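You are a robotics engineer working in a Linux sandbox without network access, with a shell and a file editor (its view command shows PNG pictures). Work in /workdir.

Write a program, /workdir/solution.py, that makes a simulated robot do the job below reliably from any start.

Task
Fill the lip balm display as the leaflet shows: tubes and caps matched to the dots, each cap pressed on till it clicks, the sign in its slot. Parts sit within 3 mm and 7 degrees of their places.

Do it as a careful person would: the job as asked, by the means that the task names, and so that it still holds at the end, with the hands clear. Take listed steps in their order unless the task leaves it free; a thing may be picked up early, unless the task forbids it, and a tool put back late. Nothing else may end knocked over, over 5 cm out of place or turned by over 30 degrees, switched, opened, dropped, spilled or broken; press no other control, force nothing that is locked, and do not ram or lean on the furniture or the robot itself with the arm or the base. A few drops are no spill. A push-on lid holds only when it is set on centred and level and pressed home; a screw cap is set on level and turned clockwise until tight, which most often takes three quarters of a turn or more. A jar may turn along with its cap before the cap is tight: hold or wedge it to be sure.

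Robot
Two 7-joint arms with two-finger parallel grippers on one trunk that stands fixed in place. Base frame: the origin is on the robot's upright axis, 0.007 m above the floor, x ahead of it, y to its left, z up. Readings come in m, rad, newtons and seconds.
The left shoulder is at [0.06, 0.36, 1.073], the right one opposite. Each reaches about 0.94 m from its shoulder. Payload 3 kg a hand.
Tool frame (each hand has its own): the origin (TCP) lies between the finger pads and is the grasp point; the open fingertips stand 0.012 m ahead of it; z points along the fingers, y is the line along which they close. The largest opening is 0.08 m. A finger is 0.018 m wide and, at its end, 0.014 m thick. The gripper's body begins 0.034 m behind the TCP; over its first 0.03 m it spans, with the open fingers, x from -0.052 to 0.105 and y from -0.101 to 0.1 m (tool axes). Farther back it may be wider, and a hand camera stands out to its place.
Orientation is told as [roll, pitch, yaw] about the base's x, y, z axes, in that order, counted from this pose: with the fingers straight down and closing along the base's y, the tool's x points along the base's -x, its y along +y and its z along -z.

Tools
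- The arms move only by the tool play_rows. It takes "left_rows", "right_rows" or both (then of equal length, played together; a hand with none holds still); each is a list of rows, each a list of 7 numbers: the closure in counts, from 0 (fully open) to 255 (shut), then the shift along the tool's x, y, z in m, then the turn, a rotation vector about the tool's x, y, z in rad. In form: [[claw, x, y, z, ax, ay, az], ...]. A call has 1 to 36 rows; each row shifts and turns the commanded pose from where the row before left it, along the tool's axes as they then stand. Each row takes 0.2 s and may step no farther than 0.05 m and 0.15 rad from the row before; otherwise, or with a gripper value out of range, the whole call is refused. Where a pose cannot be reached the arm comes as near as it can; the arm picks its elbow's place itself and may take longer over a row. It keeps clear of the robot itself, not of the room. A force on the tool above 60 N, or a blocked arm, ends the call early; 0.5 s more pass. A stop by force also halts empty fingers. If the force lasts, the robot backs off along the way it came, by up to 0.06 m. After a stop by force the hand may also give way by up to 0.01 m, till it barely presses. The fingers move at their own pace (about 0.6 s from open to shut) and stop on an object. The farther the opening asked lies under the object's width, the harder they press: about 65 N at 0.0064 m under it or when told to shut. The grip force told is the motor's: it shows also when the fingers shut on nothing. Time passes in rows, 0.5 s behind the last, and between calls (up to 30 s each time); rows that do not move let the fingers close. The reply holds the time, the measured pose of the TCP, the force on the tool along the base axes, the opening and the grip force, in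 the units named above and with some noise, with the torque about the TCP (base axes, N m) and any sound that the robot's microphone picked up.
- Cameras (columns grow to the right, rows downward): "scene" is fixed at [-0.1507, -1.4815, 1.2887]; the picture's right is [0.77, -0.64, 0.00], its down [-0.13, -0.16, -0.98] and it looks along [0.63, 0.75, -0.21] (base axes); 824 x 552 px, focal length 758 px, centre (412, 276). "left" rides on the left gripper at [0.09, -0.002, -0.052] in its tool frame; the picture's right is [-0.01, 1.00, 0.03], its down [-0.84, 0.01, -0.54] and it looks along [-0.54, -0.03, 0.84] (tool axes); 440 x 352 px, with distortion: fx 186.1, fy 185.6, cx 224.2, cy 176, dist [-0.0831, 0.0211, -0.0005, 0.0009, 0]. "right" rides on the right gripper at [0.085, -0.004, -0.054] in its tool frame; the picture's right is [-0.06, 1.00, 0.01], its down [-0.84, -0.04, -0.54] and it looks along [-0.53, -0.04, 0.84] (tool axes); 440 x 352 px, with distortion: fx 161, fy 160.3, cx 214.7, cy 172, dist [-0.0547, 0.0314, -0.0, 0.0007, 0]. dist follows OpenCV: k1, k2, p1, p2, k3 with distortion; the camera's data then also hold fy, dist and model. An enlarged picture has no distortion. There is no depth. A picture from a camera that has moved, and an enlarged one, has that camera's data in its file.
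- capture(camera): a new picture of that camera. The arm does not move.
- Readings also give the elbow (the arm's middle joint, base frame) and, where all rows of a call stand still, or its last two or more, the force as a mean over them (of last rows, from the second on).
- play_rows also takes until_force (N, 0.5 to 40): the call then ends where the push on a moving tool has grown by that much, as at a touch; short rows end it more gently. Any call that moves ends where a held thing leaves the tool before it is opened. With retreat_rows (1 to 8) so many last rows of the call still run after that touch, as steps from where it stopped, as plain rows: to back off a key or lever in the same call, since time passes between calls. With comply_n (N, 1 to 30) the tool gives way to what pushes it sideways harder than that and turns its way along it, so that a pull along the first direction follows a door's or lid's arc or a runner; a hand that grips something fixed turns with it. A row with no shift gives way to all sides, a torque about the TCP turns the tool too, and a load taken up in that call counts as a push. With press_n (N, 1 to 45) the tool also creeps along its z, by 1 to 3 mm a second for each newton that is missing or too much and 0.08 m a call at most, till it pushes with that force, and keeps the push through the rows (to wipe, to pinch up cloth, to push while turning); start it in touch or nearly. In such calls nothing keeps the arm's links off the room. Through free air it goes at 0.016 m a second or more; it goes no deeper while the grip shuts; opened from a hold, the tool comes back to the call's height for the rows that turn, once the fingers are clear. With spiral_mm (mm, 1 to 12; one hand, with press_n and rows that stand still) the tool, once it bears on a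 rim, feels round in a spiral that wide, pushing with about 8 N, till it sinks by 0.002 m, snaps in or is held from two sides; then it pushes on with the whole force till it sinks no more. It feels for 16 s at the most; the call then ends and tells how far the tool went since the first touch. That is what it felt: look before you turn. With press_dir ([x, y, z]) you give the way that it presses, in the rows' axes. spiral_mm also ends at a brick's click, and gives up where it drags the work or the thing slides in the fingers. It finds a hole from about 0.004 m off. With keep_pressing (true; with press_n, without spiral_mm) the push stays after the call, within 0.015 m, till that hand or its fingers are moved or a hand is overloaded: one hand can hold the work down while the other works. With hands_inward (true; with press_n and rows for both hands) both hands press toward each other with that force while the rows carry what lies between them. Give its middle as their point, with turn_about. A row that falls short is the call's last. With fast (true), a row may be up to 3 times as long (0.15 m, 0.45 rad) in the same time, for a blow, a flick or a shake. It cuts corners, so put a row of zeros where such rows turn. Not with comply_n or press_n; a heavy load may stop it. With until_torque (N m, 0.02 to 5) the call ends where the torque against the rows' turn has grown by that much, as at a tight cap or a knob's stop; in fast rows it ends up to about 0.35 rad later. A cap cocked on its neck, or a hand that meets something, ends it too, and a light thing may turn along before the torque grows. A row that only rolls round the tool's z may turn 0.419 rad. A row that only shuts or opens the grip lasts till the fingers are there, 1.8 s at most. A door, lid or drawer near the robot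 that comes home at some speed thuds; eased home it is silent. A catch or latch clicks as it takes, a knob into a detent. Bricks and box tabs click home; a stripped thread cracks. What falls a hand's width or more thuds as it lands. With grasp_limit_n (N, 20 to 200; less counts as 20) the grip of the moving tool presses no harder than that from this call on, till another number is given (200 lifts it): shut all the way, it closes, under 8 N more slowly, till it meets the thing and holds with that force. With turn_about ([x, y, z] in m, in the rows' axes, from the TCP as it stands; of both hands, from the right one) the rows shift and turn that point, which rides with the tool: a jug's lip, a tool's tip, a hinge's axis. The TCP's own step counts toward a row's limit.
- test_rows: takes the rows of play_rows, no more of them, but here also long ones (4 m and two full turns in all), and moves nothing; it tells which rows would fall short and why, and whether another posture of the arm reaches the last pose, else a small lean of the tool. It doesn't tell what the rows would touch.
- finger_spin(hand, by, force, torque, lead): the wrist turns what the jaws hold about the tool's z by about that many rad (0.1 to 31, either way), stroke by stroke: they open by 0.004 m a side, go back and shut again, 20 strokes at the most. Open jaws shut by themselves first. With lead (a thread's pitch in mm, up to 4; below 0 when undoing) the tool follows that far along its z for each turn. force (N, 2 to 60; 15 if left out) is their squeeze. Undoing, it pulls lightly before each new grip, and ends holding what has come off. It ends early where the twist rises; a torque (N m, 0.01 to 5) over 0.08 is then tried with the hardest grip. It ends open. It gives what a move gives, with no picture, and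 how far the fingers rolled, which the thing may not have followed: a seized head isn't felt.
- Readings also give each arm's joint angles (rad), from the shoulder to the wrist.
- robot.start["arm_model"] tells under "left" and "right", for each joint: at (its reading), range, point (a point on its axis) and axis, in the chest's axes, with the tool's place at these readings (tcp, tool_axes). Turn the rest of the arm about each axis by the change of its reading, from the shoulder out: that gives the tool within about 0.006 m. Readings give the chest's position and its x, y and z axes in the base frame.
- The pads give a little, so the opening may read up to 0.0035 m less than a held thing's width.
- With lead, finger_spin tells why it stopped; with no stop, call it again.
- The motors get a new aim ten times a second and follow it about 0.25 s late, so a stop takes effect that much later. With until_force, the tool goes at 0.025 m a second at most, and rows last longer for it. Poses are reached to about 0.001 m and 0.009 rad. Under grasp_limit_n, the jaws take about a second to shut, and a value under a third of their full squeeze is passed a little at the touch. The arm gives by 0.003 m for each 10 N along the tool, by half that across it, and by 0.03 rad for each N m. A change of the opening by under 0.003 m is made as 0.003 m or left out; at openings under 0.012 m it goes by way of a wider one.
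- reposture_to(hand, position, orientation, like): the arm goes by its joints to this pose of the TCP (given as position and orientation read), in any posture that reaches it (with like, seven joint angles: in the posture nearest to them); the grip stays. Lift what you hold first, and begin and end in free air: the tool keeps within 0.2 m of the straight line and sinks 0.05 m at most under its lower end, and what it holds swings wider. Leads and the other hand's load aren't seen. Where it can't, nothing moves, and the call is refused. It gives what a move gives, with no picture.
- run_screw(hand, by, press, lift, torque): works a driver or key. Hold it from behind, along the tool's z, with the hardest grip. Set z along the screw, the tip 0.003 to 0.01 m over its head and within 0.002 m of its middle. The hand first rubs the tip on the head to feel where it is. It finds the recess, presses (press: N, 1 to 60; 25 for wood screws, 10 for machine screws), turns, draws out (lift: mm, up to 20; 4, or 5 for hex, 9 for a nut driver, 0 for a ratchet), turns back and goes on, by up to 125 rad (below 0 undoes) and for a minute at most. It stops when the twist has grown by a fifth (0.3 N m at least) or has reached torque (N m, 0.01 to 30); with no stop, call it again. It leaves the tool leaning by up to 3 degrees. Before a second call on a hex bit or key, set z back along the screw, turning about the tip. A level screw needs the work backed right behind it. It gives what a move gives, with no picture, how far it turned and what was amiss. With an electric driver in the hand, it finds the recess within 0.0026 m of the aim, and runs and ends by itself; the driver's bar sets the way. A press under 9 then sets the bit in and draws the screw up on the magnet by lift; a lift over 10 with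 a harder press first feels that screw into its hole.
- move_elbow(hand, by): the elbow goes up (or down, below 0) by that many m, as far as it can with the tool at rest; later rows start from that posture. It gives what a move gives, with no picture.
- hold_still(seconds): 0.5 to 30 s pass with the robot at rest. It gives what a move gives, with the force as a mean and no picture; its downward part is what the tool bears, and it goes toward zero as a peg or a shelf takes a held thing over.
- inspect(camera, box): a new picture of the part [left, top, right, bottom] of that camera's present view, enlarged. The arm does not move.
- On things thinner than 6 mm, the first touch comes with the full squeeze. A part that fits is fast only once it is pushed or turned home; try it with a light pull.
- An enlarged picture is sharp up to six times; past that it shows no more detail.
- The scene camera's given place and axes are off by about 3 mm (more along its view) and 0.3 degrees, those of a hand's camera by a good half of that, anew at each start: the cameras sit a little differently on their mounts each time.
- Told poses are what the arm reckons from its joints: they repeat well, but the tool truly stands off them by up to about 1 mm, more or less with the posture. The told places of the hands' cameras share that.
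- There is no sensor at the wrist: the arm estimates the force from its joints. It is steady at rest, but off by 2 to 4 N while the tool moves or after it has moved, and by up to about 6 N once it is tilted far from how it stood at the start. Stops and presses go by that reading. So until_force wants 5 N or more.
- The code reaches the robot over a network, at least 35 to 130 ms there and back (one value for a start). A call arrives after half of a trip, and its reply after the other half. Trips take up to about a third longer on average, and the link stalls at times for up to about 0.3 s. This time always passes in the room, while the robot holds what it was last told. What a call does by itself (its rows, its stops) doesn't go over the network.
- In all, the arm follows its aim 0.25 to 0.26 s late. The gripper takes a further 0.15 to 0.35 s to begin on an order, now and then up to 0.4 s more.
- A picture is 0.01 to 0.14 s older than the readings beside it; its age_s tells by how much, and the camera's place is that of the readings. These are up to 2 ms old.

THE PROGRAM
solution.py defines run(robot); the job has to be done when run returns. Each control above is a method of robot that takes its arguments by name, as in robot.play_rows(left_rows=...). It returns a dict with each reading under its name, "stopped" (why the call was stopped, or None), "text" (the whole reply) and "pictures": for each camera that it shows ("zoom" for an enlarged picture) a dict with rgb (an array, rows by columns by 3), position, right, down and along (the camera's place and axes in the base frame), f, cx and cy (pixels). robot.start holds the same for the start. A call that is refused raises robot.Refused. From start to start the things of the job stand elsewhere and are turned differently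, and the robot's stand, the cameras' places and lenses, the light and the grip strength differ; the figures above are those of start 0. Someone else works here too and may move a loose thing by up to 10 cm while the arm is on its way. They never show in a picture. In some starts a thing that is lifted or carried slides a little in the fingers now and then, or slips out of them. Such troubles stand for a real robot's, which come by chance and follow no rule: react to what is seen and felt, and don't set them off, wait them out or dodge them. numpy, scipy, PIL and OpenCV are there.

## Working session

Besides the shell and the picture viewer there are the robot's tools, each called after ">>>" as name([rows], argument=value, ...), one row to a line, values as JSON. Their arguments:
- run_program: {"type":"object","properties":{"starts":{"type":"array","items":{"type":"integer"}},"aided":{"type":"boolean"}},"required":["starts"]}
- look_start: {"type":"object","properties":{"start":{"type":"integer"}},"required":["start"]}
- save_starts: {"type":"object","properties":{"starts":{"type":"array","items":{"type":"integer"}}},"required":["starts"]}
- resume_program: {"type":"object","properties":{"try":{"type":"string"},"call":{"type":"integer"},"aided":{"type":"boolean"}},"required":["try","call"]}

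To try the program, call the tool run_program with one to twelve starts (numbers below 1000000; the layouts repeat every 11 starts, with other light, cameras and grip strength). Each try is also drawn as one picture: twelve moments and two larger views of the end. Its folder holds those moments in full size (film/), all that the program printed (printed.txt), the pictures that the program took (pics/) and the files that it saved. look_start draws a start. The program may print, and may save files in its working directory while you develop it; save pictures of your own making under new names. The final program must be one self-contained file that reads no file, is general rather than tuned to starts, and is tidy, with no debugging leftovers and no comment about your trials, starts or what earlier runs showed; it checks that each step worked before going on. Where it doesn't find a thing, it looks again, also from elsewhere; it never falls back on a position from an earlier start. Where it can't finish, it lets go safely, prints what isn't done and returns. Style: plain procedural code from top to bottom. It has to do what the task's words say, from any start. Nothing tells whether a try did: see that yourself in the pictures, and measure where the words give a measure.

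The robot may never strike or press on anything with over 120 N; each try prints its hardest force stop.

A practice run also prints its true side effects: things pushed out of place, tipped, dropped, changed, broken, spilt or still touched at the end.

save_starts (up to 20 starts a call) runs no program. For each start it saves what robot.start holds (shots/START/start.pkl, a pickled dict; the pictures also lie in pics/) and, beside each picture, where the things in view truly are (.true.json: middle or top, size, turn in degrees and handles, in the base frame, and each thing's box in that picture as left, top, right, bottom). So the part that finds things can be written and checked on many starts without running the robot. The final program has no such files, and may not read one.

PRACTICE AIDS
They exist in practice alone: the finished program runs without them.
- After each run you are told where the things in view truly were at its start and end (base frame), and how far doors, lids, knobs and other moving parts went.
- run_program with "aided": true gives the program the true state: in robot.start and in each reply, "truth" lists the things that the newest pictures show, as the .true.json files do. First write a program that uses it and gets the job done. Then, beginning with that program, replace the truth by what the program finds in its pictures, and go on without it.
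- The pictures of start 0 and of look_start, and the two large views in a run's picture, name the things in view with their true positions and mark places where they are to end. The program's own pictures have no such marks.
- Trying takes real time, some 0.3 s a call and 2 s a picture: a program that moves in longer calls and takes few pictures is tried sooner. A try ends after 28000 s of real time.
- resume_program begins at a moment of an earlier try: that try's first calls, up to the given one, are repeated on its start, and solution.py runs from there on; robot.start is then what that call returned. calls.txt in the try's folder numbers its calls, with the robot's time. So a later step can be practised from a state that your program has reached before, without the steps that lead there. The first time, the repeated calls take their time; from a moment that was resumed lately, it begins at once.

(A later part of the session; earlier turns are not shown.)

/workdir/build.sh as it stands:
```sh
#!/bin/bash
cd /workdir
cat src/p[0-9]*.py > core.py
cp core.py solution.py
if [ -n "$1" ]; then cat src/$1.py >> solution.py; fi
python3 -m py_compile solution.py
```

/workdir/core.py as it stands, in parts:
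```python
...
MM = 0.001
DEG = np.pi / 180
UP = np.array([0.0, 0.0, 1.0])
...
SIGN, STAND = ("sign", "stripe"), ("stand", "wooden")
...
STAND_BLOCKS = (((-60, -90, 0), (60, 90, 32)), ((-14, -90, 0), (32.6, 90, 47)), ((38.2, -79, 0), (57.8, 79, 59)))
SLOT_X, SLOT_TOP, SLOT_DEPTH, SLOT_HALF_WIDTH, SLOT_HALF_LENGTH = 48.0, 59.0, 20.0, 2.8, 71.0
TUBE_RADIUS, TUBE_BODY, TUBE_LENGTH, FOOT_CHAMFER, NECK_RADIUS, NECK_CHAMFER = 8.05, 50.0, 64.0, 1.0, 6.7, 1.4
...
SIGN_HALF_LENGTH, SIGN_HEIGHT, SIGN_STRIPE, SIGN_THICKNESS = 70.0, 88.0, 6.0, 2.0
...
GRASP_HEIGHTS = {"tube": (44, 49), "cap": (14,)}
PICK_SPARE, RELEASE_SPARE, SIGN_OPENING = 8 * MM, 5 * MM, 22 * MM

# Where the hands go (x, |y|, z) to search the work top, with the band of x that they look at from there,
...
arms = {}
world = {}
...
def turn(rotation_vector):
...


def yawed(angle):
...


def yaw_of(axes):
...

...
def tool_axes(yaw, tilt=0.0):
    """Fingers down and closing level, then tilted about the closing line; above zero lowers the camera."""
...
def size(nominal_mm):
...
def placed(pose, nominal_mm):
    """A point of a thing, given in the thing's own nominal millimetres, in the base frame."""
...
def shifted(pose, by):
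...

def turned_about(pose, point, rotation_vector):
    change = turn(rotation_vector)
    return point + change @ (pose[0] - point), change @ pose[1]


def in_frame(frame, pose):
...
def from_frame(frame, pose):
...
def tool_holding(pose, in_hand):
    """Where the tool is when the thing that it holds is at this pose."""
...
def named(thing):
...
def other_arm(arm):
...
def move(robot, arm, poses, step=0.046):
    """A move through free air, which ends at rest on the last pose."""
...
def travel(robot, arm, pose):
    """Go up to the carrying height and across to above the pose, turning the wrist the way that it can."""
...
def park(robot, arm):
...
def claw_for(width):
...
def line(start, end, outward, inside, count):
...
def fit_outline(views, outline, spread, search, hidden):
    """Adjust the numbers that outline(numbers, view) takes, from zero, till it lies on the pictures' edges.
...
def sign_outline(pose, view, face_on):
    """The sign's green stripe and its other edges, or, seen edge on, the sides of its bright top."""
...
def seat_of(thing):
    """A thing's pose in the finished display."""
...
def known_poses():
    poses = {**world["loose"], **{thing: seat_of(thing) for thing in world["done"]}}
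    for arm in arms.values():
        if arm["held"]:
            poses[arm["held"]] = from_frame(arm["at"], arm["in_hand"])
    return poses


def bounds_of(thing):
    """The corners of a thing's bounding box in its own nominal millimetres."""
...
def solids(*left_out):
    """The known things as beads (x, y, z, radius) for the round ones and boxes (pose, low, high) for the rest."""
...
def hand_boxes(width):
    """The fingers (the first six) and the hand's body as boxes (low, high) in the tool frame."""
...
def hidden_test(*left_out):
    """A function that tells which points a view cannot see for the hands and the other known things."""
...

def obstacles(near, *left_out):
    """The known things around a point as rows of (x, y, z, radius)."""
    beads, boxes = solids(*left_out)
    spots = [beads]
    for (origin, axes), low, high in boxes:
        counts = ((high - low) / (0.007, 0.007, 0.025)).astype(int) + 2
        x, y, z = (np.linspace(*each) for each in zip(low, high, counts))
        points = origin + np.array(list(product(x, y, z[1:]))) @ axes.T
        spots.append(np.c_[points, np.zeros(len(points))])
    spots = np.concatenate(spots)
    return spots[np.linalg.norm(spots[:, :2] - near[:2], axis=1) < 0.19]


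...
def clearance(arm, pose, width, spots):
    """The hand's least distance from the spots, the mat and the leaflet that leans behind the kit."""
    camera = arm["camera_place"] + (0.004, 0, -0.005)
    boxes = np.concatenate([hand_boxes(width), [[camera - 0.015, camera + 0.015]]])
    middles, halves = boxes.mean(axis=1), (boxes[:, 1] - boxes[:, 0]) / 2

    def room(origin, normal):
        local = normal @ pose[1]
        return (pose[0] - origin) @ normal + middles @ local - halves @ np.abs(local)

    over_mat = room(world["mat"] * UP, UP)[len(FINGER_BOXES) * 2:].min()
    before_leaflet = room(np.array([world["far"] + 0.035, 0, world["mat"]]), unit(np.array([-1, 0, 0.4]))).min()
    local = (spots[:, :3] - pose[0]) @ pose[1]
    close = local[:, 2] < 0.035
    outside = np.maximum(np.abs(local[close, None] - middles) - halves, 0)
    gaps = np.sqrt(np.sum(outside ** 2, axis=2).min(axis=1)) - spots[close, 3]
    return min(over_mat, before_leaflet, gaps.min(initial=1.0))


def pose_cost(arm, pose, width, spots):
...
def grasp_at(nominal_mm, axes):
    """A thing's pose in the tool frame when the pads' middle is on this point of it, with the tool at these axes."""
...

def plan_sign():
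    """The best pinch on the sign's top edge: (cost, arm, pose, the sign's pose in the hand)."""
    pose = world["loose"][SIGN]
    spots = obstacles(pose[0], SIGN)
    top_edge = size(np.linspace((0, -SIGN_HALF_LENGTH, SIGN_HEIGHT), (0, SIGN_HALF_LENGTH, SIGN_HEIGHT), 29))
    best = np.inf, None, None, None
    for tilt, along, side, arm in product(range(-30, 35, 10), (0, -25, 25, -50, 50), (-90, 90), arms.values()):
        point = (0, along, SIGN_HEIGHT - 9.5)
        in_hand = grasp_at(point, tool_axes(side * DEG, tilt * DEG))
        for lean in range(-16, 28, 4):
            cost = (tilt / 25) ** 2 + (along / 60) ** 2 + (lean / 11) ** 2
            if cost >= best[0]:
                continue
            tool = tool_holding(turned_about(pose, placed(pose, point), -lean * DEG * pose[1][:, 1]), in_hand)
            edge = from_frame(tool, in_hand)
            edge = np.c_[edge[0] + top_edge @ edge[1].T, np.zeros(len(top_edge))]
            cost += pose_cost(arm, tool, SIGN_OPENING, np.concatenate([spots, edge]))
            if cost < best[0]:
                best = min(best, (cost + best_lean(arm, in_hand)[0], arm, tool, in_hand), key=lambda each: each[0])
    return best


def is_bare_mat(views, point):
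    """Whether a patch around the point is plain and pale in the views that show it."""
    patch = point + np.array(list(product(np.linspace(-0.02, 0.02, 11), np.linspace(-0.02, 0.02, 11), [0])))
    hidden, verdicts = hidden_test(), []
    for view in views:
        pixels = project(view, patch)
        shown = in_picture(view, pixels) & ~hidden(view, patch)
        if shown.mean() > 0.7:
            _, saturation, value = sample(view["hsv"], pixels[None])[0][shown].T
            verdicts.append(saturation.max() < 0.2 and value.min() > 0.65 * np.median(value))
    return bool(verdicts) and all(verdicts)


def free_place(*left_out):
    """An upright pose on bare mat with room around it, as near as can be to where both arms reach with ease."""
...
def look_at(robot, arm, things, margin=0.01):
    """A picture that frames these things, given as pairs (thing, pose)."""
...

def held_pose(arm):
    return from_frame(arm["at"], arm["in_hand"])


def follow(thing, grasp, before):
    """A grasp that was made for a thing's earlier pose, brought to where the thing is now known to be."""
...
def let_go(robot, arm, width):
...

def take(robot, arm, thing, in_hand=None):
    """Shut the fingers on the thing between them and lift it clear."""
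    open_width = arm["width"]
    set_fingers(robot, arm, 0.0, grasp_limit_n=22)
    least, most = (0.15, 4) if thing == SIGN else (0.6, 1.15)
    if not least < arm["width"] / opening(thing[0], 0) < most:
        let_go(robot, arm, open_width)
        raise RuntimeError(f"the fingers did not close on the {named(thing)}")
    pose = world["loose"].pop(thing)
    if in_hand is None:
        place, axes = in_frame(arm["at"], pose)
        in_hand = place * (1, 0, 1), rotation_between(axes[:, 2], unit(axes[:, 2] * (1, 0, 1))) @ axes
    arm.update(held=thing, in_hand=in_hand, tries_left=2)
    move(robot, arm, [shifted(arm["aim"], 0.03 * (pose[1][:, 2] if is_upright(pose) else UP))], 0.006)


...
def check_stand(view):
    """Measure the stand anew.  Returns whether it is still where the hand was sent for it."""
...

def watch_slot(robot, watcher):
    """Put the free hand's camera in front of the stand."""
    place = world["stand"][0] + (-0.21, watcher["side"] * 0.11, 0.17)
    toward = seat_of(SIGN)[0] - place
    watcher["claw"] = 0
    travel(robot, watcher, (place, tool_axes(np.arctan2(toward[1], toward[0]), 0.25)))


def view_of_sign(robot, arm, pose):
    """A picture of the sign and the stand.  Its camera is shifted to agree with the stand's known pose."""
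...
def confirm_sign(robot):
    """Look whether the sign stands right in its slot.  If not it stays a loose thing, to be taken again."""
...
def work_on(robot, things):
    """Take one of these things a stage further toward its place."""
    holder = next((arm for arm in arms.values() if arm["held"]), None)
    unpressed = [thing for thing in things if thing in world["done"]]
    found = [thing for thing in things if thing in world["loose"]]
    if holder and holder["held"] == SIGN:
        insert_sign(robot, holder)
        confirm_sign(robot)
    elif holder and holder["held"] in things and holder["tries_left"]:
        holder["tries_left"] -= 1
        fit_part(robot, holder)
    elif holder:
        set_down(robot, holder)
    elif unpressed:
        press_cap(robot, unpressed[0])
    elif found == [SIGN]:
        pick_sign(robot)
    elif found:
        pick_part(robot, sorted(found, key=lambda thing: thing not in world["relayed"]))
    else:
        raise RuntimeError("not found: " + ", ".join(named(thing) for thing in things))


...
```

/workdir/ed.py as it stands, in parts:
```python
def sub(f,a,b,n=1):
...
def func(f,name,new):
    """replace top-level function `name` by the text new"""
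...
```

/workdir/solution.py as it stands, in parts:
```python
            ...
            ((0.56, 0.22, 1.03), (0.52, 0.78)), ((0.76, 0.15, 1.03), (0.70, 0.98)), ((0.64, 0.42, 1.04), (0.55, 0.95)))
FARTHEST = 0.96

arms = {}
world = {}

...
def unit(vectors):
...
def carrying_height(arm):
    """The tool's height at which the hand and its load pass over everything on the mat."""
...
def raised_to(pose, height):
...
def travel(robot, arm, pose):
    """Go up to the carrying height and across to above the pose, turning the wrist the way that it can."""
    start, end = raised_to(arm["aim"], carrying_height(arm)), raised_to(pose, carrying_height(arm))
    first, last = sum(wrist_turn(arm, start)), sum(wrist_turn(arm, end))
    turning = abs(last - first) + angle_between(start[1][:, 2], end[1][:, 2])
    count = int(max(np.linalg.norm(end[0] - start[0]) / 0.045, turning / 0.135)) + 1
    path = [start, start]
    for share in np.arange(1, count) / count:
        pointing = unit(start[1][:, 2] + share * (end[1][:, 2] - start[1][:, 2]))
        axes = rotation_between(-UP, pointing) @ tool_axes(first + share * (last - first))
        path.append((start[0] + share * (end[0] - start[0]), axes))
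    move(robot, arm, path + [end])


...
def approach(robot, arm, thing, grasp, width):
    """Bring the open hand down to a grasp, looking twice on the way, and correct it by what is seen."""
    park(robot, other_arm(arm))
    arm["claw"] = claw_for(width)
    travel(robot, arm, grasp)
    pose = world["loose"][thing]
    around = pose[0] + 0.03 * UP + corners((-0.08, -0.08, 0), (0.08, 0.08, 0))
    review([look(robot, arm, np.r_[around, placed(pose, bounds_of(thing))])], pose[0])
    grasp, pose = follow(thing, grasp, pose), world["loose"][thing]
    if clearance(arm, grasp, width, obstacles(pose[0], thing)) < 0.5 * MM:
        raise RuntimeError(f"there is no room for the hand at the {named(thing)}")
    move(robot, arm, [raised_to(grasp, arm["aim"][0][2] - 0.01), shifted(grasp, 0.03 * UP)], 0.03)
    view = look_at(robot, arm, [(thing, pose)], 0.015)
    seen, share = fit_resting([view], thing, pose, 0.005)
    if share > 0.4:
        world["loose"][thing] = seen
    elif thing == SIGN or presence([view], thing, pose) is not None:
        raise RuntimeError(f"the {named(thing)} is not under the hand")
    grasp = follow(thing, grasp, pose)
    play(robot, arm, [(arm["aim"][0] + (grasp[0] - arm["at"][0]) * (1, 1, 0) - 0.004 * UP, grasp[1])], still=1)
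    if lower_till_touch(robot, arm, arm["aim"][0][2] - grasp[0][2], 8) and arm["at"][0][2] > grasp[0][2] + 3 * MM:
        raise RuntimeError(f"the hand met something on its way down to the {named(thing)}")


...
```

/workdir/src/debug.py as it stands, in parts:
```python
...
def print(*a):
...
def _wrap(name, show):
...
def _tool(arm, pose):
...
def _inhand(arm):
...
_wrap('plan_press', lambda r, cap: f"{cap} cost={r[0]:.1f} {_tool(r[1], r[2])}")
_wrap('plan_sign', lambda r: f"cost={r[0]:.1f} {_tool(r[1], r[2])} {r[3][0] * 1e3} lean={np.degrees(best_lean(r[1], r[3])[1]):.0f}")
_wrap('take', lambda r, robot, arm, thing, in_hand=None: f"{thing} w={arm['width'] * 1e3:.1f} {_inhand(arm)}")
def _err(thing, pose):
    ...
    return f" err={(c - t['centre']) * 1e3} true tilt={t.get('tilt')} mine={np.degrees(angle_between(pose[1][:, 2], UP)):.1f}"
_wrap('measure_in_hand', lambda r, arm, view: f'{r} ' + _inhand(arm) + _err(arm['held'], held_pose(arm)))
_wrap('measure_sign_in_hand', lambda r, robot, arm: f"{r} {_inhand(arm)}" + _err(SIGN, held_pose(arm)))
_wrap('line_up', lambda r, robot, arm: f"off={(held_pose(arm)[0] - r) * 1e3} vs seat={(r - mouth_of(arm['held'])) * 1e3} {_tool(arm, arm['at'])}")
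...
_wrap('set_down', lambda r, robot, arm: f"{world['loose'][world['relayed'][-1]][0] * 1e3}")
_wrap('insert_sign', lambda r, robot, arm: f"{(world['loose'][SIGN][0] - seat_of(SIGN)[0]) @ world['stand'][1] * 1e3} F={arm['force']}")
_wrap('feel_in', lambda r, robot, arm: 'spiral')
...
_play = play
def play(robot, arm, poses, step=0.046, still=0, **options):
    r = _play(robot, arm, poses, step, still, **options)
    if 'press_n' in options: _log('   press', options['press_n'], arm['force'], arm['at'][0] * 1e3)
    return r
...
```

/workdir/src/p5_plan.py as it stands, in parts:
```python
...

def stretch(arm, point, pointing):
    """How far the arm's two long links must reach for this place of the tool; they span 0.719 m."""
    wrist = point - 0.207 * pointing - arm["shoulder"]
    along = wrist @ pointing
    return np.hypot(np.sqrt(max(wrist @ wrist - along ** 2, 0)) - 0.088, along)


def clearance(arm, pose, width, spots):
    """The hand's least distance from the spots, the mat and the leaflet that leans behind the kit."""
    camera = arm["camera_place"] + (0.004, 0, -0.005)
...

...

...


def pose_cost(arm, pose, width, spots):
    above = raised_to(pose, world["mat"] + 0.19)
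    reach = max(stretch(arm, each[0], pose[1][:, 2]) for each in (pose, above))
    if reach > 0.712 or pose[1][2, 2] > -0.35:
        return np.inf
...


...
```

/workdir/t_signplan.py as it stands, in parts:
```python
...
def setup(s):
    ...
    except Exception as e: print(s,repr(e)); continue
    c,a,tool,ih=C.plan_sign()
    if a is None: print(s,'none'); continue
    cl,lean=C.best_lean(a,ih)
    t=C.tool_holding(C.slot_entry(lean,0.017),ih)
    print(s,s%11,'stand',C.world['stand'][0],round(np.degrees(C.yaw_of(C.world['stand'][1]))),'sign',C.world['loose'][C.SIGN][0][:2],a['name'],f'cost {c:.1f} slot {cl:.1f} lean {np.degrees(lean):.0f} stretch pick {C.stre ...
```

```bash
cd /workdir && cp -r src src_bak3 && cat > e1.py <<'E'
from ed import *
sub('p1','48.0, 59.0, 20.0, 2.8, 71.0','48.0, 59.0, 18.0, 2.8, 71.0')
sub('p1','PICK_SPARE, RELEASE_SPARE, SIGN_OPENING = 8 * MM, 5 * MM, 22 * MM','PICK_SPARE, RELEASE_SPARE, SIGN_OPENING = 8 * MM, 5 * MM, 22 * MM\nPINCH_HEIGHT, HANDOVER_COST = SIGN_HEIGHT - 9.5, 5.0')
func('p5','obstacles','''
def box_spots(pose, low, high, spacing, radius=0.0):
    """Rows of (x, y, z, radius) that fill a box."""
    steps = (np.linspace(*each) for each in zip(low, high, ((high - low) / spacing).astype(int) + 2))
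    points = pose[0] + np.array(list(product(*steps))) @ pose[1].T
    return np.c_[points, np.full(len(points), radius)]


def obstacles(near, *left_out):
    """The known things around a point as rows of (x, y, z, radius)."""
    beads, boxes = solids(*left_out)
    spots = np.concatenate([beads] + [box_spots(*box, (0.007, 0.007, 0.025)) for box in boxes])
    return spots[(np.linalg.norm(spots[:, :2] - near[:2], axis=1) < 0.19) & (spots[:, 2] > world["mat"] + MM)]


def boxes_with_camera(arm, width):
    camera = arm["camera_place"] + (0.004, 0, -0.005)
    return np.concatenate([hand_boxes(width), [[camera - 0.015, camera + 0.015]]])
''')
sub('p5','''    camera = arm["camera_place"] + (0.004, 0, -0.005)
    boxes = np.concatenate([hand_boxes(width), [[camera - 0.015, camera + 0.015]]])
    middles''','''    boxes = boxes_with_camera(arm, width)
    middles''')
func('p5','slot_entry','''
def slot_entry(lean, depth, dip=0.0, inset=0.0):
    """The sign's pose when it leans toward the robot and reaches this far (m) into the slot.

    dip turns it so that one corner leads (the left one above zero), inset keeps that corner off the slot's end.
    """
    leaning = world["stand"][1] @ turn([0, -lean, 0])
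    axes, end = leaning @ turn([-dip, 0, 0]), np.sign(dip) * SIGN_HALF_LENGTH
    corner = placed(world["stand"], (SLOT_X, end, SLOT_TOP)) - leaning @ (0, np.sign(dip) * inset, depth)
    return corner - size(end) * axes[:, 1], axes


def depth_at(lean):
    """How far a leaning sign goes into the slot before it would jam."""
    return size(min(3 + 1.2 / np.tan(lean + 0.001), SLOT_DEPTH))
''')
func('p5','best_lean','''
def best_lean(arm, in_hand, spots):
    """The least costly lean at which this arm can bring the held sign into the slot: (cost, lean)."""
    options = []
    for degrees in (0, 3, 8, 12):
        tool = tool_holding(slot_entry(degrees * DEG, depth_at(degrees * DEG)), in_hand)
        options.append((pose_cost(arm, tool, SIGN_OPENING, spots) + degrees / 3 + 8 * (degrees > 3), degrees * DEG))
    return min(options)


def sign_pinches(arm):
    """The pinches on the sign's top edge as (own cost, cost at the slot, the sign's pose in the hand)."""
    spots, pinches = obstacles(seat_of(SIGN)[0], SIGN), []
    for tilt, along, side in product(range(-50, 60, 10), (0, -25, 25, -50, 50), (-90, 90)):
        in_hand = grasp_at((0, along, PINCH_HEIGHT), tool_axes(side * DEG, tilt * DEG))
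        sees_end = abs((arm["camera_place"] - in_hand[0]) @ in_hand[1][:, 1]) > size(SIGN_HALF_LENGTH + 15)
        cost = (tilt / 30) ** 2 + (along / 60) ** 2 + 1.5 * (not sees_end)
        pinches.append((cost, best_lean(arm, in_hand, spots)[0], in_hand))
    return sorted(pinches, key=lambda pinch: pinch[0])


def least_slot_cost():
    return min(cost + at_slot for arm in arms.values() for cost, at_slot, _ in sign_pinches(arm))


def top_edge(pose):
    return box_spots(pose, *size([(0, -SIGN_HALF_LENGTH, SIGN_HEIGHT), (0, SIGN_HALF_LENGTH, SIGN_HEIGHT)]), 0.005)
''')
func('p5','plan_sign','''
def plan_sign():
    """The best pinch for picking the sign up: (cost, arm, pose, the sign's pose in the hand).

    The hand may lean for more reach.  If the pinch does not serve at the slot, it leaves room for the other hand.
    """
    pose = world["loose"][SIGN]
    spots, passing_on = obstacles(pose[0], SIGN), least_slot_cost() + HANDOVER_COST
    best = np.inf, None, None, None
    for arm in arms.values():
        for own, at_slot, in_hand in sign_pinches(arm):
            outward = arm["side"] * ((0, 0, -0.06) - in_hand[0]) @ in_hand[1][:, 1]
            later = min(at_slot, passing_on + (max(0.06 - outward, 0) / 0.02) ** 2)
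            for lean in range(-16, 28, 4):
                cost = own + later + (lean / 11) ** 2
                if cost < best[0]:
                    tipped = turned_about(pose, placed(pose, (0, 0, PINCH_HEIGHT)), -lean * DEG * pose[1][:, 1])
                    tool = tool_holding(tipped, in_hand)
                    cost += pose_cost(arm, tool, SIGN_OPENING, np.concatenate([spots, top_edge(tipped)]))
                    best = min(best, (cost, arm, tool, in_hand), key=lambda each: each[0])
    return best


def plan_take_over(giver):
    """The best pinch for the other hand on the held sign: (cost, the sign's pose in that hand)."""
    taker, pose = other_arm(giver), held_pose(giver)
    hand = [box_spots(giver["at"], *box, 0.012, 0.012) for box in boxes_with_camera(giver, SIGN_OPENING)]
    spots = np.concatenate(hand + [top_edge(pose)])
    best = np.inf, None
    for own, at_slot, in_hand in sign_pinches(taker):
        cost, tool = own + min(at_slot, 40), tool_holding(pose, in_hand)
        if cost < best[0]:
            cost += max(pose_cost(taker, each, SIGN_OPENING, spots) for each in (tool, drawn_back(tool, 0.05)))
            best = min(best, (cost, in_hand), key=lambda each: each[0])
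    return best
''')
sub('p1','''def turned_about(''','''def drawn_back(tool, distance):
    return shifted(tool, -distance * tool[1][:, 2])


def turned_about(''')
func('p6','held_pose','')
sub('p2','''def play(''','''def held_pose(arm):
    return from_frame(arm["at"], arm["in_hand"])


def play(''')
sub('p4','from_frame(arm["at"], arm["in_hand"])','held_pose(arm)')
sub('p6','''def take(robot, arm, thing, in_hand=None):
    """Shut the fingers on the thing between them and lift it clear."""
    open_width''','''def grip(robot, arm, thing):
    """Shut the fingers and check that the thing is between them."""
    open_width''')
sub('p6','''did not close on the {named(thing)}")
''','''did not close on the {named(thing)}")


def take(robot, arm, thing, in_hand=None):
    """Grip the thing between the fingers and lift it clear."""
    grip(robot, arm, thing)
''')
func('p6','watch_slot','''
def watch(robot, watcher, point):
    """Put the free hand's camera in front of the sign that has its lower edge at this point."""
    place = point + (-0.255, watcher["side"] * 0.11, 0.135)
    watcher["claw"] = 0
    travel(robot, watcher, (place, tool_axes(np.arctan2(*(point - place)[1::-1]), 0.25)))
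''')
func('p6','measure_sign_in_hand','''
def measure_sign_in_hand(arm, view):
    """Find from the front how the sign sits between the pads, which may have let it slide or turn."""
    before = held_pose(arm)
    x, y, z = before[1].T

    def adjusted(numbers):
        return shifted(turned_about(before, arm["at"][0], numbers[2] * x), numbers[0] * y + numbers[1] * z)

    numbers, share, _ = fit_outline([view], lambda n, _: sign_outline(adjusted(n), view, True),
                                    (0.006, 0.006, 0.1), 0.012, hidden_test(SIGN))
    if share < 0.4:
        raise RuntimeError("the sign is not seen in the hand")
    arm["in_hand"] = in_frame(arm["at"], adjusted(numbers))


def near_end(arm):
    """Which of the held sign's ends is on the side of the hand's camera: 1 for the left one, -1 for the right one."""
    return np.sign(arm["in_hand"][1][0, 1])


def measure_near_end(arm, view):
    """Correct the sign's place across its face by the end that the holding hand sees edge on."""
    before, end = held_pose(arm), near_end(arm) * SIGN_HALF_LENGTH
    x = before[1][:, 0]

    def outline(numbers, _):
        pose = shifted(before, numbers[0] * x)
        return [line(*placed(pose, [(face, end, 1), (face, end, 20)]), face * x, "light", 15) for face in (-1, 1)]

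    if abs((view["eye"] - before[0]) @ before[1][:, 1]) > size(SIGN_HALF_LENGTH + 8):
        numbers, share, count = fit_outline([view], outline, [1.5 * MM], 0.003, hidden_test(SIGN))
        if share > 0.7 and count > 15:
            arm["in_hand"] = in_frame(arm["at"], shifted(before, numbers[0] * x))


def corner_depths(robot, arm):
    """Look how deep in the slot the held sign's two lower corners are."""
    measure_sign_in_hand(arm, view_of_sign(robot, other_arm(arm), held_pose(arm)))
    ends = placed(held_pose(arm), [(0, -SIGN_HALF_LENGTH, 0), (0, SIGN_HALF_LENGTH, 0)])
    return slot_entry(0, 0)[0][2] - ends[:, 2]


def hand_over(robot, giver):
    """Pass the sign to the other hand in free air."""
    taker = other_arm(giver)
    park(robot, taker)
    travel(robot, giver, tool_holding((np.array([0.69, 0, world["mat"]]), np.eye(3)), giver["in_hand"]))
    watch(robot, taker, held_pose(giver)[0])
    measure_sign_in_hand(giver, look_at(robot, taker, [(SIGN, held_pose(giver))], 0.025))
    park(robot, taker)
    _, in_hand = plan_take_over(giver)
    if in_hand is None:
        raise RuntimeError("there is no room for the other hand on the sign")
    grasp = tool_holding(held_pose(giver), in_hand)
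    taker["claw"] = claw_for(SIGN_OPENING)
    travel(robot, taker, drawn_back(grasp, 0.05))
    play(robot, taker, [grasp], 0.004, until_force=8)
    if np.linalg.norm(taker["at"][0] - grasp[0]) > 4 * MM:
        raise RuntimeError("the other hand did not reach the sign")
    grip(robot, taker, SIGN)
    taker.update(held=SIGN, in_hand=in_hand)
    let_go(robot, giver, SIGN_OPENING)
    move(robot, giver, [drawn_back(giver["aim"], 0.05)], 0.01)
    park(robot, giver)


def carry_sign(robot, arm):
    """Bring the held sign over its slot, with the other hand watching.  Returns the lean that the reach calls for."""
    park(robot, other_arm(arm))
    for _ in range(3):
        cost, lean = best_lean(arm, arm["in_hand"], obstacles(seat_of(SIGN)[0], SIGN))
        if cost == np.inf:
            break
        travel(robot, arm, tool_holding(slot_entry(lean, 0), arm["in_hand"]))
        if check_stand(look_at(robot, arm, [(STAND, world["stand"])], 0.04)):
            move(robot, arm, [tool_holding(slot_entry(lean, -0.03), arm["in_hand"])], 0.02)
            watch(robot, other_arm(arm), seat_of(SIGN)[0])
            corner_depths(robot, arm)
            return lean
    raise RuntimeError("the slot is out of reach")
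''')
func('p6','insert_sign','''
def enter_slot(robot, arm, lean, aside):
    """Put one corner into the slot, bring it to the slot's end, then level the sign and lower it.

    Returns whether it went in; if not, it is lifted clear again.
    """
    dip, depth = near_end(arm) * 4 * DEG, depth_at(lean)
    move(robot, arm, [tool_holding(slot_entry(lean, -0.008, dip, 0.003), arm["in_hand"])], 0.01)
    view = look_at(robot, arm, [(STAND, world["stand"])])
    if not check_stand(view):
        raise RuntimeError("the stand has moved")
    corner_depths(robot, arm)
    measure_near_end(arm, view)
    start = shifted(slot_entry(lean, -0.003, dip, 0.003), aside * world["stand"][1][:, 0])
    move(robot, arm, [tool_holding(shifted(start, 0.002 * UP), arm["in_hand"])])
    corner = (0, near_end(arm) * SIGN_HALF_LENGTH, 0)
    play(robot, arm, [shifted(arm["aim"], placed(start, corner) - placed(held_pose(arm), corner))], still=2)
    as_aimed = in_frame(arm["aim"], slot_entry(lean, -0.003, dip, 0.003))

    def go(*entries, **options):
        play(robot, arm, [tool_holding(slot_entry(lean, *entry), as_aimed) for entry in entries], 0.004, **options)

    go((0.005, dip, 0.003), until_force=6)
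    depths = corner_depths(robot, arm)
    if depths.max() > 2.5 * MM:
        go((0.005, dip, -0.8 * MM), (0.006, dip / 2, -0.8 * MM))
        go((min(depth, 0.009),), (depth + 0.003 * (lean < 4 * DEG),), until_force=7)
        depths = corner_depths(robot, arm)
        if depths.min() > 0.5 * depth and depths.max() > depth - 4 * MM:
            return True
    move(robot, arm, [shifted(arm["aim"], (max(depths.max(), 0) + 0.008) * start[1][:, 2])], 0.01)
    return False


def insert_sign(robot, arm):
    """Stand the held sign in its slot and let go."""
    lean = carry_sign(robot, arm)
    if not any(enter_slot(robot, arm, lean, aside * MM) for aside in (0, 0, -1.3, 1.3, -2.6, 2.6)):
        raise RuntimeError("the sign would not go into its slot")
    world["loose"][SIGN] = held_pose(arm)
    let_go(robot, arm, SIGN_OPENING)
    move(robot, arm, [shifted(arm["aim"], 0.035 * slot_entry(lean, 0)[1][:, 2])], 0.01)
''')
sub('p6','''        insert_sign(robot, holder)
        confirm_sign(robot)
''','''        at_slot, _ = best_lean(holder, holder["in_hand"], obstacles(seat_of(SIGN)[0], SIGN))
        if at_slot > least_slot_cost() + HANDOVER_COST:
            hand_over(robot, holder)
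        else:
            insert_sign(robot, holder)
            confirm_sign(robot)
''')
s=open('src/debug.py').read()
s=s.replace("lean={np.degrees(best_lean(r[1], r[3])[1]):.0f}","slot={best_lean(r[1], r[3], obstacles(seat_of(SIGN)[0], SIGN))}")
s=s.replace('''_wrap('measure_sign_in_hand', lambda r, robot, arm: f"{r} {_inhand(arm)}" + _err(SIGN, held_pose(arm)))''','''_wrap('measure_sign_in_hand', lambda r, arm, view: f"{_inhand(arm)}" + _err(SIGN, held_pose(arm)))
_wrap('measure_near_end', lambda r, arm, view: f"{_inhand(arm)}")
_wrap('corner_depths', lambda r, robot, arm: f"{r * 1e3} at {(held_pose(arm)[0] - slot_entry(0, 0)[0]) @ world['stand'][1] * 1e3} F={arm['force']}")
_wrap('plan_take_over', lambda r, giver: f"cost={r[0]:.1f} {_tool(other_arm(giver), tool_holding(held_pose(giver), r[1]))} giver {_tool(giver, giver['at'])}")
_wrap('hand_over', lambda r, robot, giver: f"w={other_arm(giver)['width']}")
_wrap('enter_slot', lambda r, robot, arm, lean, aside: f"{r} lean={lean / DEG:.0f} aside={aside}")''')
open('src/debug.py','w').write(s)
E
python3 e1.py && ./build.sh && cat > t_tmp.py <<'E'
from t_signplan import *
import time
def show(s):
    t0=time.time()
    c,a,tool,ih=C.plan_sign()
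    if a is None: print(s,'none'); return
    t1=time.time()-t0
    sp=C.obstacles(C.seat_of(C.SIGN)[0],C.SIGN)
    cl,lean=C.best_lean(a,ih,sp)
    p=C.world['loose'][C.SIGN]
    ang=lambda ih:(round(np.degrees(np.arctan2(ih[1][0,2],-ih[1][2,2]))), round(-ih[0]@ih[1][:,1]*1e3), int(np.sign(ih[1][0,1])))
    msg=''
    if cl>C.least_slot_cost()+C.HANDOVER_COST:
        a['in_hand']=ih; a['at']=C.tool_holding((np.array([.69,0,C.world['mat']+.15]),np.eye(3)),ih)
        c2,ih2=C.plan_take_over(a)
        msg=f'HANDOVER {c2:.1f} {ang(ih2)} {C.best_lean(C.other_arm(a),ih2,sp)}' if ih2 else 'HANDOVER none'
    print(s,C.world['stand'][0][:2],round(np.degrees(C.yaw_of(C.world['stand'][1]))),p[0][:2],round(np.degrees(C.yaw_of(p[1]))),a['name'],f'cost {c:.1f} slot {cl:.1f} lean {np.degrees(lean):.0f} picklean {np.degrees(np.arcsin(abs(tool[1][2,1]))):.0f}', ang(ih), f'{t1:.1f}s',msg)
for s in range(11):
    setup(s); show(s)
rng=np.random.default_rng(0)
for i in range(20):
    setup(i%11); w=C.world
    st=np.array([rng.uniform(.765,.81),rng.uniform(-.07,.15),w['mat']])
    w['stand']=st,C.yawed(np.radians(rng.uniform(-23,23)))
    w['loose'][C.SIGN]=st+(rng.uniform(.06,.115),rng.uniform(-.27,-.21),0.002),C.yawed(np.radians(rng.uniform(-15,15)))
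    w['far']=max(C.placed(w['stand'],C.bounds_of(C.STAND))[:,0].max(),C.placed(w['loose'][C.SIGN],C.bounds_of(C.SIGN))[:,0].max())
    show('r')
E
python3 t_tmp.py
```

```text
0 [ 0.767 -0.03 ] -22 [ 0.831 -0.288] -5 right cost 0.5 slot 0.0 lean 0 picklean 4 (-10, -25, -1) 0.2s 
1 [ 0.787 -0.039] -8 [ 0.872 -0.28 ] -4 right cost 4.0 slot 0.3 lean 0 picklean 16 (-20, -48, -1) 0.3s 
2 [ 0.781 -0.065] 4 [ 0.871 -0.317] -5 right cost 4.4 slot 2.2 lean 3 picklean 12 (-10, -50, -1) 0.3s 
3 [0.766 0.146] -14 [ 0.866 -0.101] 15 right cost 10.3 slot inf lean 0 picklean 20 (-10, -47, -1) 0.4s HANDOVER 2.7 (-30, 48, 1) (np.float64(1.0014538461113371), 0.0)
4 [ 0.789 -0.059] 2 [ 0.851 -0.303] -6 right cost 5.0 slot 1.7 lean 3 picklean 16 (-20, -47, -1) 0.3s 
5 [0.806 0.038] -18 [ 0.865 -0.219] 0 right cost 3.7 slot 0.5 lean 0 picklean 12 (-30, -49, -1) 0.2s 
6 [0.785 0.104] -13 [ 0.887 -0.112] 3 right cost 9.7 slot 2.3 lean 3 picklean 24 (-30, -50, -1) 0.3s 
7 [ 0.779 -0.002] 13 [ 0.881 -0.231] -2 right cost 9.8 slot 12.5 lean 12 picklean 16 (0, -49, -1) 0.3s HANDOVER 2.2 (-30, 51, 1) (np.float64(2.0982279640512288e-05), 0.0)
8 [0.806 0.076] 21 [ 0.904 -0.167] 3 right cost 11.9 slot inf lean 0 picklean 24 (-10, -47, -1) 0.2s HANDOVER 1.7 (-30, 48, 1) (np.float64(7.353089622771071e-06), 0.0)
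9 [ 0.779 -0.052] -17 [ 0.838 -0.284] -10 right cost 0.8 slot 0.0 lean 0 picklean 4 (-20, -25, -1) 0.2s 
10 [0.777 0.019] -3 [ 0.897 -0.224] 1 right cost 7.7 slot 1.0 lean 0 picklean 24 (-30, -51, -1) 0.3s 
r [ 0.794 -0.011] -21 [ 0.855 -0.232] 12 right cost 2.6 slot 0.4 lean 0 picklean 12 (-20, -25, -1) 0.2s 
r [0.792 0.09 ] 2 [ 0.904 -0.131] -15 right cost 10.1 slot 13.7 lean 12 picklean 12 (-30, -49, -1) 0.2s HANDOVER 2.0 (-30, 49, 1) (np.float64(0.2866460792757064), 0.0)
r [ 0.804 -0.063] 11 [ 0.873 -0.281] 1 right cost 12.7 slot 12.5 lean 12 picklean 16 (0, -50, -1) 0.2s HANDOVER 4.3 (-40, 52, 1) (np.float64(1.8467312041916977), 0.05235987755982989)
r [0.778 0.023] -22 [ 0.845 -0.207] 4 right cost 3.1 slot 0.1 lean 0 picklean 16 (-20, -24, -1) 0.3s 
r [0.793 0.014] 23 [ 0.907 -0.214] 5 right cost 11.7 slot inf lean 0 picklean 20 (0, -46, -1) 0.2s HANDOVER 2.5 (-40, 48, 1) (np.float64(1.0456478548368604e-08), 0.0)
r [0.796 0.016] -17 [ 0.896 -0.223] -6 right cost 4.0 slot 0.0 lean 0 picklean 16 (-30, -49, -1) 0.2s 
r [0.787 0.126] 20 [ 0.867 -0.11 ] -5 right cost 7.6 slot inf lean 0 picklean 12 (-10, -49, -1) 0.2s HANDOVER 1.7 (-30, 50, 1) (np.float64(4.3984253989073125e-05), 0.0)
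r [0.792 0.004] -5 [ 0.901 -0.252] 4 right cost 8.6 slot 2.4 lean 3 picklean 24 (-20, -50, -1) 0.2s 
r [0.769 0.113] 13 [ 0.842 -0.104] -13 right cost 6.1 slot inf lean 0 picklean 4 (-10, -47, -1) 0.2s HANDOVER 1.7 (-30, 48, 1) (np.float64(0.00018075084724615816), 0.0)
r [ 0.78  -0.037] -2 [ 0.884 -0.293] -13 right cost 2.3 slot 0.6 lean 0 picklean 8 (-30, -26, -1) 0.2s 
r [ 0.783 -0.026] -19 [ 0.875 -0.278] 5 right cost 4.1 slot 0.0 lean 0 picklean 20 (-20, -26, -1) 0.2s 
r [0.774 0.137] -6 [ 0.84  -0.095] 13 left cost 6.4 slot 0.2 lean 0 picklean 20 (-30, 26, 1) 0.3s 
r [0.785 0.14 ] 0 [ 0.868 -0.093] 15 right cost 10.8 slot inf lean 0 picklean 20 (-10, -48, -1) 0.2s HANDOVER 1.7 (-30, 49, 1) (np.float64(0.012739119690911863), 0.0)
r [0.808 0.031] 12 [ 0.895 -0.207] 9 right cost 11.8 slot inf lean 0 picklean 20 (0, -50, -1) 0.2s HANDOVER 2.1 (-30, 51, 1) (np.float64(0.34212827676061247), 0.0)
r [0.784 0.092] 10 [ 0.895 -0.172] 7 right cost 11.2 slot inf lean 0 picklean 20 (0, -46, -1) 0.3s HANDOVER 2.5 (-40, 48, 1) (np.float64(0.0002905359680801358), 0.0)
r none
r [0.772 0.144] 18 [ 0.877 -0.097] -8 right cost 7.7 slot inf lean 0 picklean 12 (-20, -48, -1) 0.2s HANDOVER 1.1 (-20, 48, 1) (np.float64(0.00010339216128479845), 0.0)
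r [0.801 0.133] -11 [ 0.891 -0.11 ] 13 right cost 23.3 slot inf lean 0 picklean 24 (-10, -49, -1) 0.3s HANDOVER 13.0 (-30, 50, 1) (np.float64(11.265641018653682), 0.13962634015954636)
r [0.767 0.091] 5 [ 0.828 -0.136] -15 right cost 6.2 slot 13.8 lean 12 picklean 0 (-10, -49, -1) 0.2s HANDOVER 1.7 (-30, 51, 1) (np.float64(0.0006315665084049271), 0.0)
r [0.799 0.043] 20 [ 0.863 -0.177] -13 right cost 7.0 slot inf lean 0 picklean 4 (-10, -47, -1) 0.2s HANDOVER 1.7 (-30, 48, 1) (np.float64(3.886584725137666e-06), 0.0)
```

```bash
cd /workdir && cat > e1.py <<'E'
from ed import *
s=open('src/p5_plan.py').read()
a=s.index('def stretch('); b=s.index('def clearance(')
st=s[a:b]
open('src/p5_plan.py','w').write(s[:a]+s[b:])
func('p2','raised_to',st+'''def raised_to(arm, pose, height):
    """The pose lifted to this height, and drawn toward the shoulder if it would be out of reach there."""
    pose = shifted(pose, max(height - pose[0][2], 0) * UP)
    for _ in range(25):
        if stretch(arm, pose[0], pose[1][:, 2]) > REACH:
            pose = shifted(pose, 0.003 * unit((arm["shoulder"] - pose[0]) * (1, 1, 0)))
    return pose
''')
sub('p1','FARTHEST = 0.96','FARTHEST = 0.96\n\n# How far an arm\'s two long links may be stretched; they span 0.719 m.\nREACH = 0.712')
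sub('p2','for this place of the tool; they span 0.719 m.','for this place of the tool.')
sub('p2','''    start, end = raised_to(arm["aim"], carrying_height(arm)), raised_to(pose, carrying_height(arm))
''','''    height = carrying_height(arm)
    start, end = raised_to(arm, arm["aim"], height), raised_to(arm, pose, height)
''')
sub('p2','path = [start, start]','path = [raised_to(arm, arm["aim"], min(arm["aim"][0][2] + 0.04, height)), start, start]')
sub('p5','''    above = raised_to(pose, world["mat"] + 0.19)
    reach = max(stretch(arm, each[0], pose[1][:, 2]) for each in (pose, above))
    if reach > 0.712 or''','''    reach = max(stretch(arm, pose[0] + lift * UP, pose[1][:, 2]) for lift in (0, 0.07))
    if reach > REACH or''')
sub('p6','[raised_to(grasp, arm["aim"][0][2] - 0.01), shifted(grasp, 0.03 * UP)]','[raised_to(arm, grasp, arm["aim"][0][2] - 0.01), shifted(grasp, 0.07 * UP),\n                      shifted(grasp, 0.03 * UP)]')
E
python3 e1.py && ./build.sh && python3 t_tmp.py | cut -c1-150 | head -24; ./build.sh debug; echo 'LEAFLET_STEPS[:] = [[SIGN]]' >> solution.py
```

```text
0 [ 0.767 -0.03 ] -22 [ 0.831 -0.288] -5 right cost 0.5 slot 0.0 lean 0 picklean 4 (-10, -25, -1) 0.2s 
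1 [ 0.787 -0.039] -8 [ 0.872 -0.28 ] -4 right cost 4.0 slot 0.3 lean 0 picklean 16 (-20, -48, -1) 0.2s 
2 [ 0.781 -0.065] 4 [ 0.871 -0.317] -5 right cost 4.4 slot 2.2 lean 3 picklean 12 (-10, -50, -1) 0.3s 
3 [0.766 0.146] -14 [ 0.866 -0.101] 15 right cost 10.3 slot inf lean 0 picklean 20 (-10, -47, -1) 0.4s HANDOVER 2.7 (-30, 48, 1) (np.float64(0.9604025
4 [ 0.789 -0.059] 2 [ 0.851 -0.303] -6 right cost 5.0 slot 1.7 lean 3 picklean 16 (-20, -47, -1) 0.2s 
5 [0.806 0.038] -18 [ 0.865 -0.219] 0 right cost 3.7 slot 0.5 lean 0 picklean 12 (-30, -49, -1) 0.2s 
6 [0.785 0.104] -13 [ 0.887 -0.112] 3 right cost 9.7 slot 2.3 lean 3 picklean 24 (-30, -50, -1) 0.3s 
7 [ 0.779 -0.002] 13 [ 0.881 -0.231] -2 right cost 9.8 slot 12.5 lean 12 picklean 16 (0, -49, -1) 0.3s HANDOVER 2.2 (-30, 51, 1) (np.float64(2.0982279
8 [0.806 0.076] 21 [ 0.904 -0.167] 3 right cost 11.9 slot inf lean 0 picklean 24 (-10, -47, -1) 0.2s HANDOVER 1.7 (-30, 48, 1) (np.float64(7.353089622
9 [ 0.779 -0.052] -17 [ 0.838 -0.284] -10 right cost 0.8 slot 0.0 lean 0 picklean 4 (-20, -25, -1) 0.2s 
10 [0.777 0.019] -3 [ 0.897 -0.224] 1 right cost 7.7 slot 1.0 lean 0 picklean 24 (-30, -51, -1) 0.3s 
r [ 0.794 -0.011] -21 [ 0.855 -0.232] 12 right cost 2.6 slot 0.4 lean 0 picklean 12 (-20, -25, -1) 0.2s 
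r [0.792 0.09 ] 2 [ 0.904 -0.131] -15 right cost 10.1 slot 13.7 lean 12 picklean 12 (-30, -49, -1) 0.2s HANDOVER 2.0 (-30, 49, 1) (np.float64(0.271172
r [ 0.804 -0.063] 11 [ 0.873 -0.281] 1 right cost 12.7 slot 12.6 lean 12 picklean 16 (0, -50, -1) 0.2s HANDOVER 4.3 (-40, 52, 1) (np.float64(1.8467312
r [0.778 0.023] -22 [ 0.845 -0.207] 4 right cost 3.1 slot 0.1 lean 0 picklean 16 (-20, -24, -1) 0.3s 
r [0.793 0.014] 23 [ 0.907 -0.214] 5 right cost 11.7 slot inf lean 0 picklean 20 (0, -46, -1) 0.2s HANDOVER 2.5 (-40, 48, 1) (np.float64(1.04564785483
r [0.796 0.016] -17 [ 0.896 -0.223] -6 right cost 4.0 slot 0.0 lean 0 picklean 16 (-30, -49, -1) 0.2s 
r [0.787 0.126] 20 [ 0.867 -0.11 ] -5 right cost 7.6 slot inf lean 0 picklean 12 (-10, -49, -1) 0.2s HANDOVER 1.7 (-30, 50, 1) (np.float64(4.398425398
r [0.792 0.004] -5 [ 0.901 -0.252] 4 right cost 8.6 slot 2.4 lean 3 picklean 24 (-20, -50, -1) 0.2s 
r [0.769 0.113] 13 [ 0.842 -0.104] -13 right cost 6.1 slot inf lean 0 picklean 4 (-10, -47, -1) 0.2s HANDOVER 1.7 (-30, 48, 1) (np.float64(0.000180750
r [ 0.78  -0.037] -2 [ 0.884 -0.293] -13 right cost 2.3 slot 0.6 lean 0 picklean 8 (-30, -26, -1) 0.2s 
r [ 0.783 -0.026] -19 [ 0.875 -0.278] 5 right cost 4.1 slot 0.0 lean 0 picklean 20 (-20, -26, -1) 0.2s 
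r [0.774 0.137] -6 [ 0.84  -0.095] 13 left cost 6.4 slot 0.2 lean 0 picklean 20 (-30, 26, 1) 0.3s 
r [0.785 0.14 ] 0 [ 0.868 -0.093] 15 right cost 10.7 slot inf lean 0 picklean 20 (-10, -48, -1) 0.2s HANDOVER 1.7 (-30, 49, 1) (np.float64(0.009696921
```

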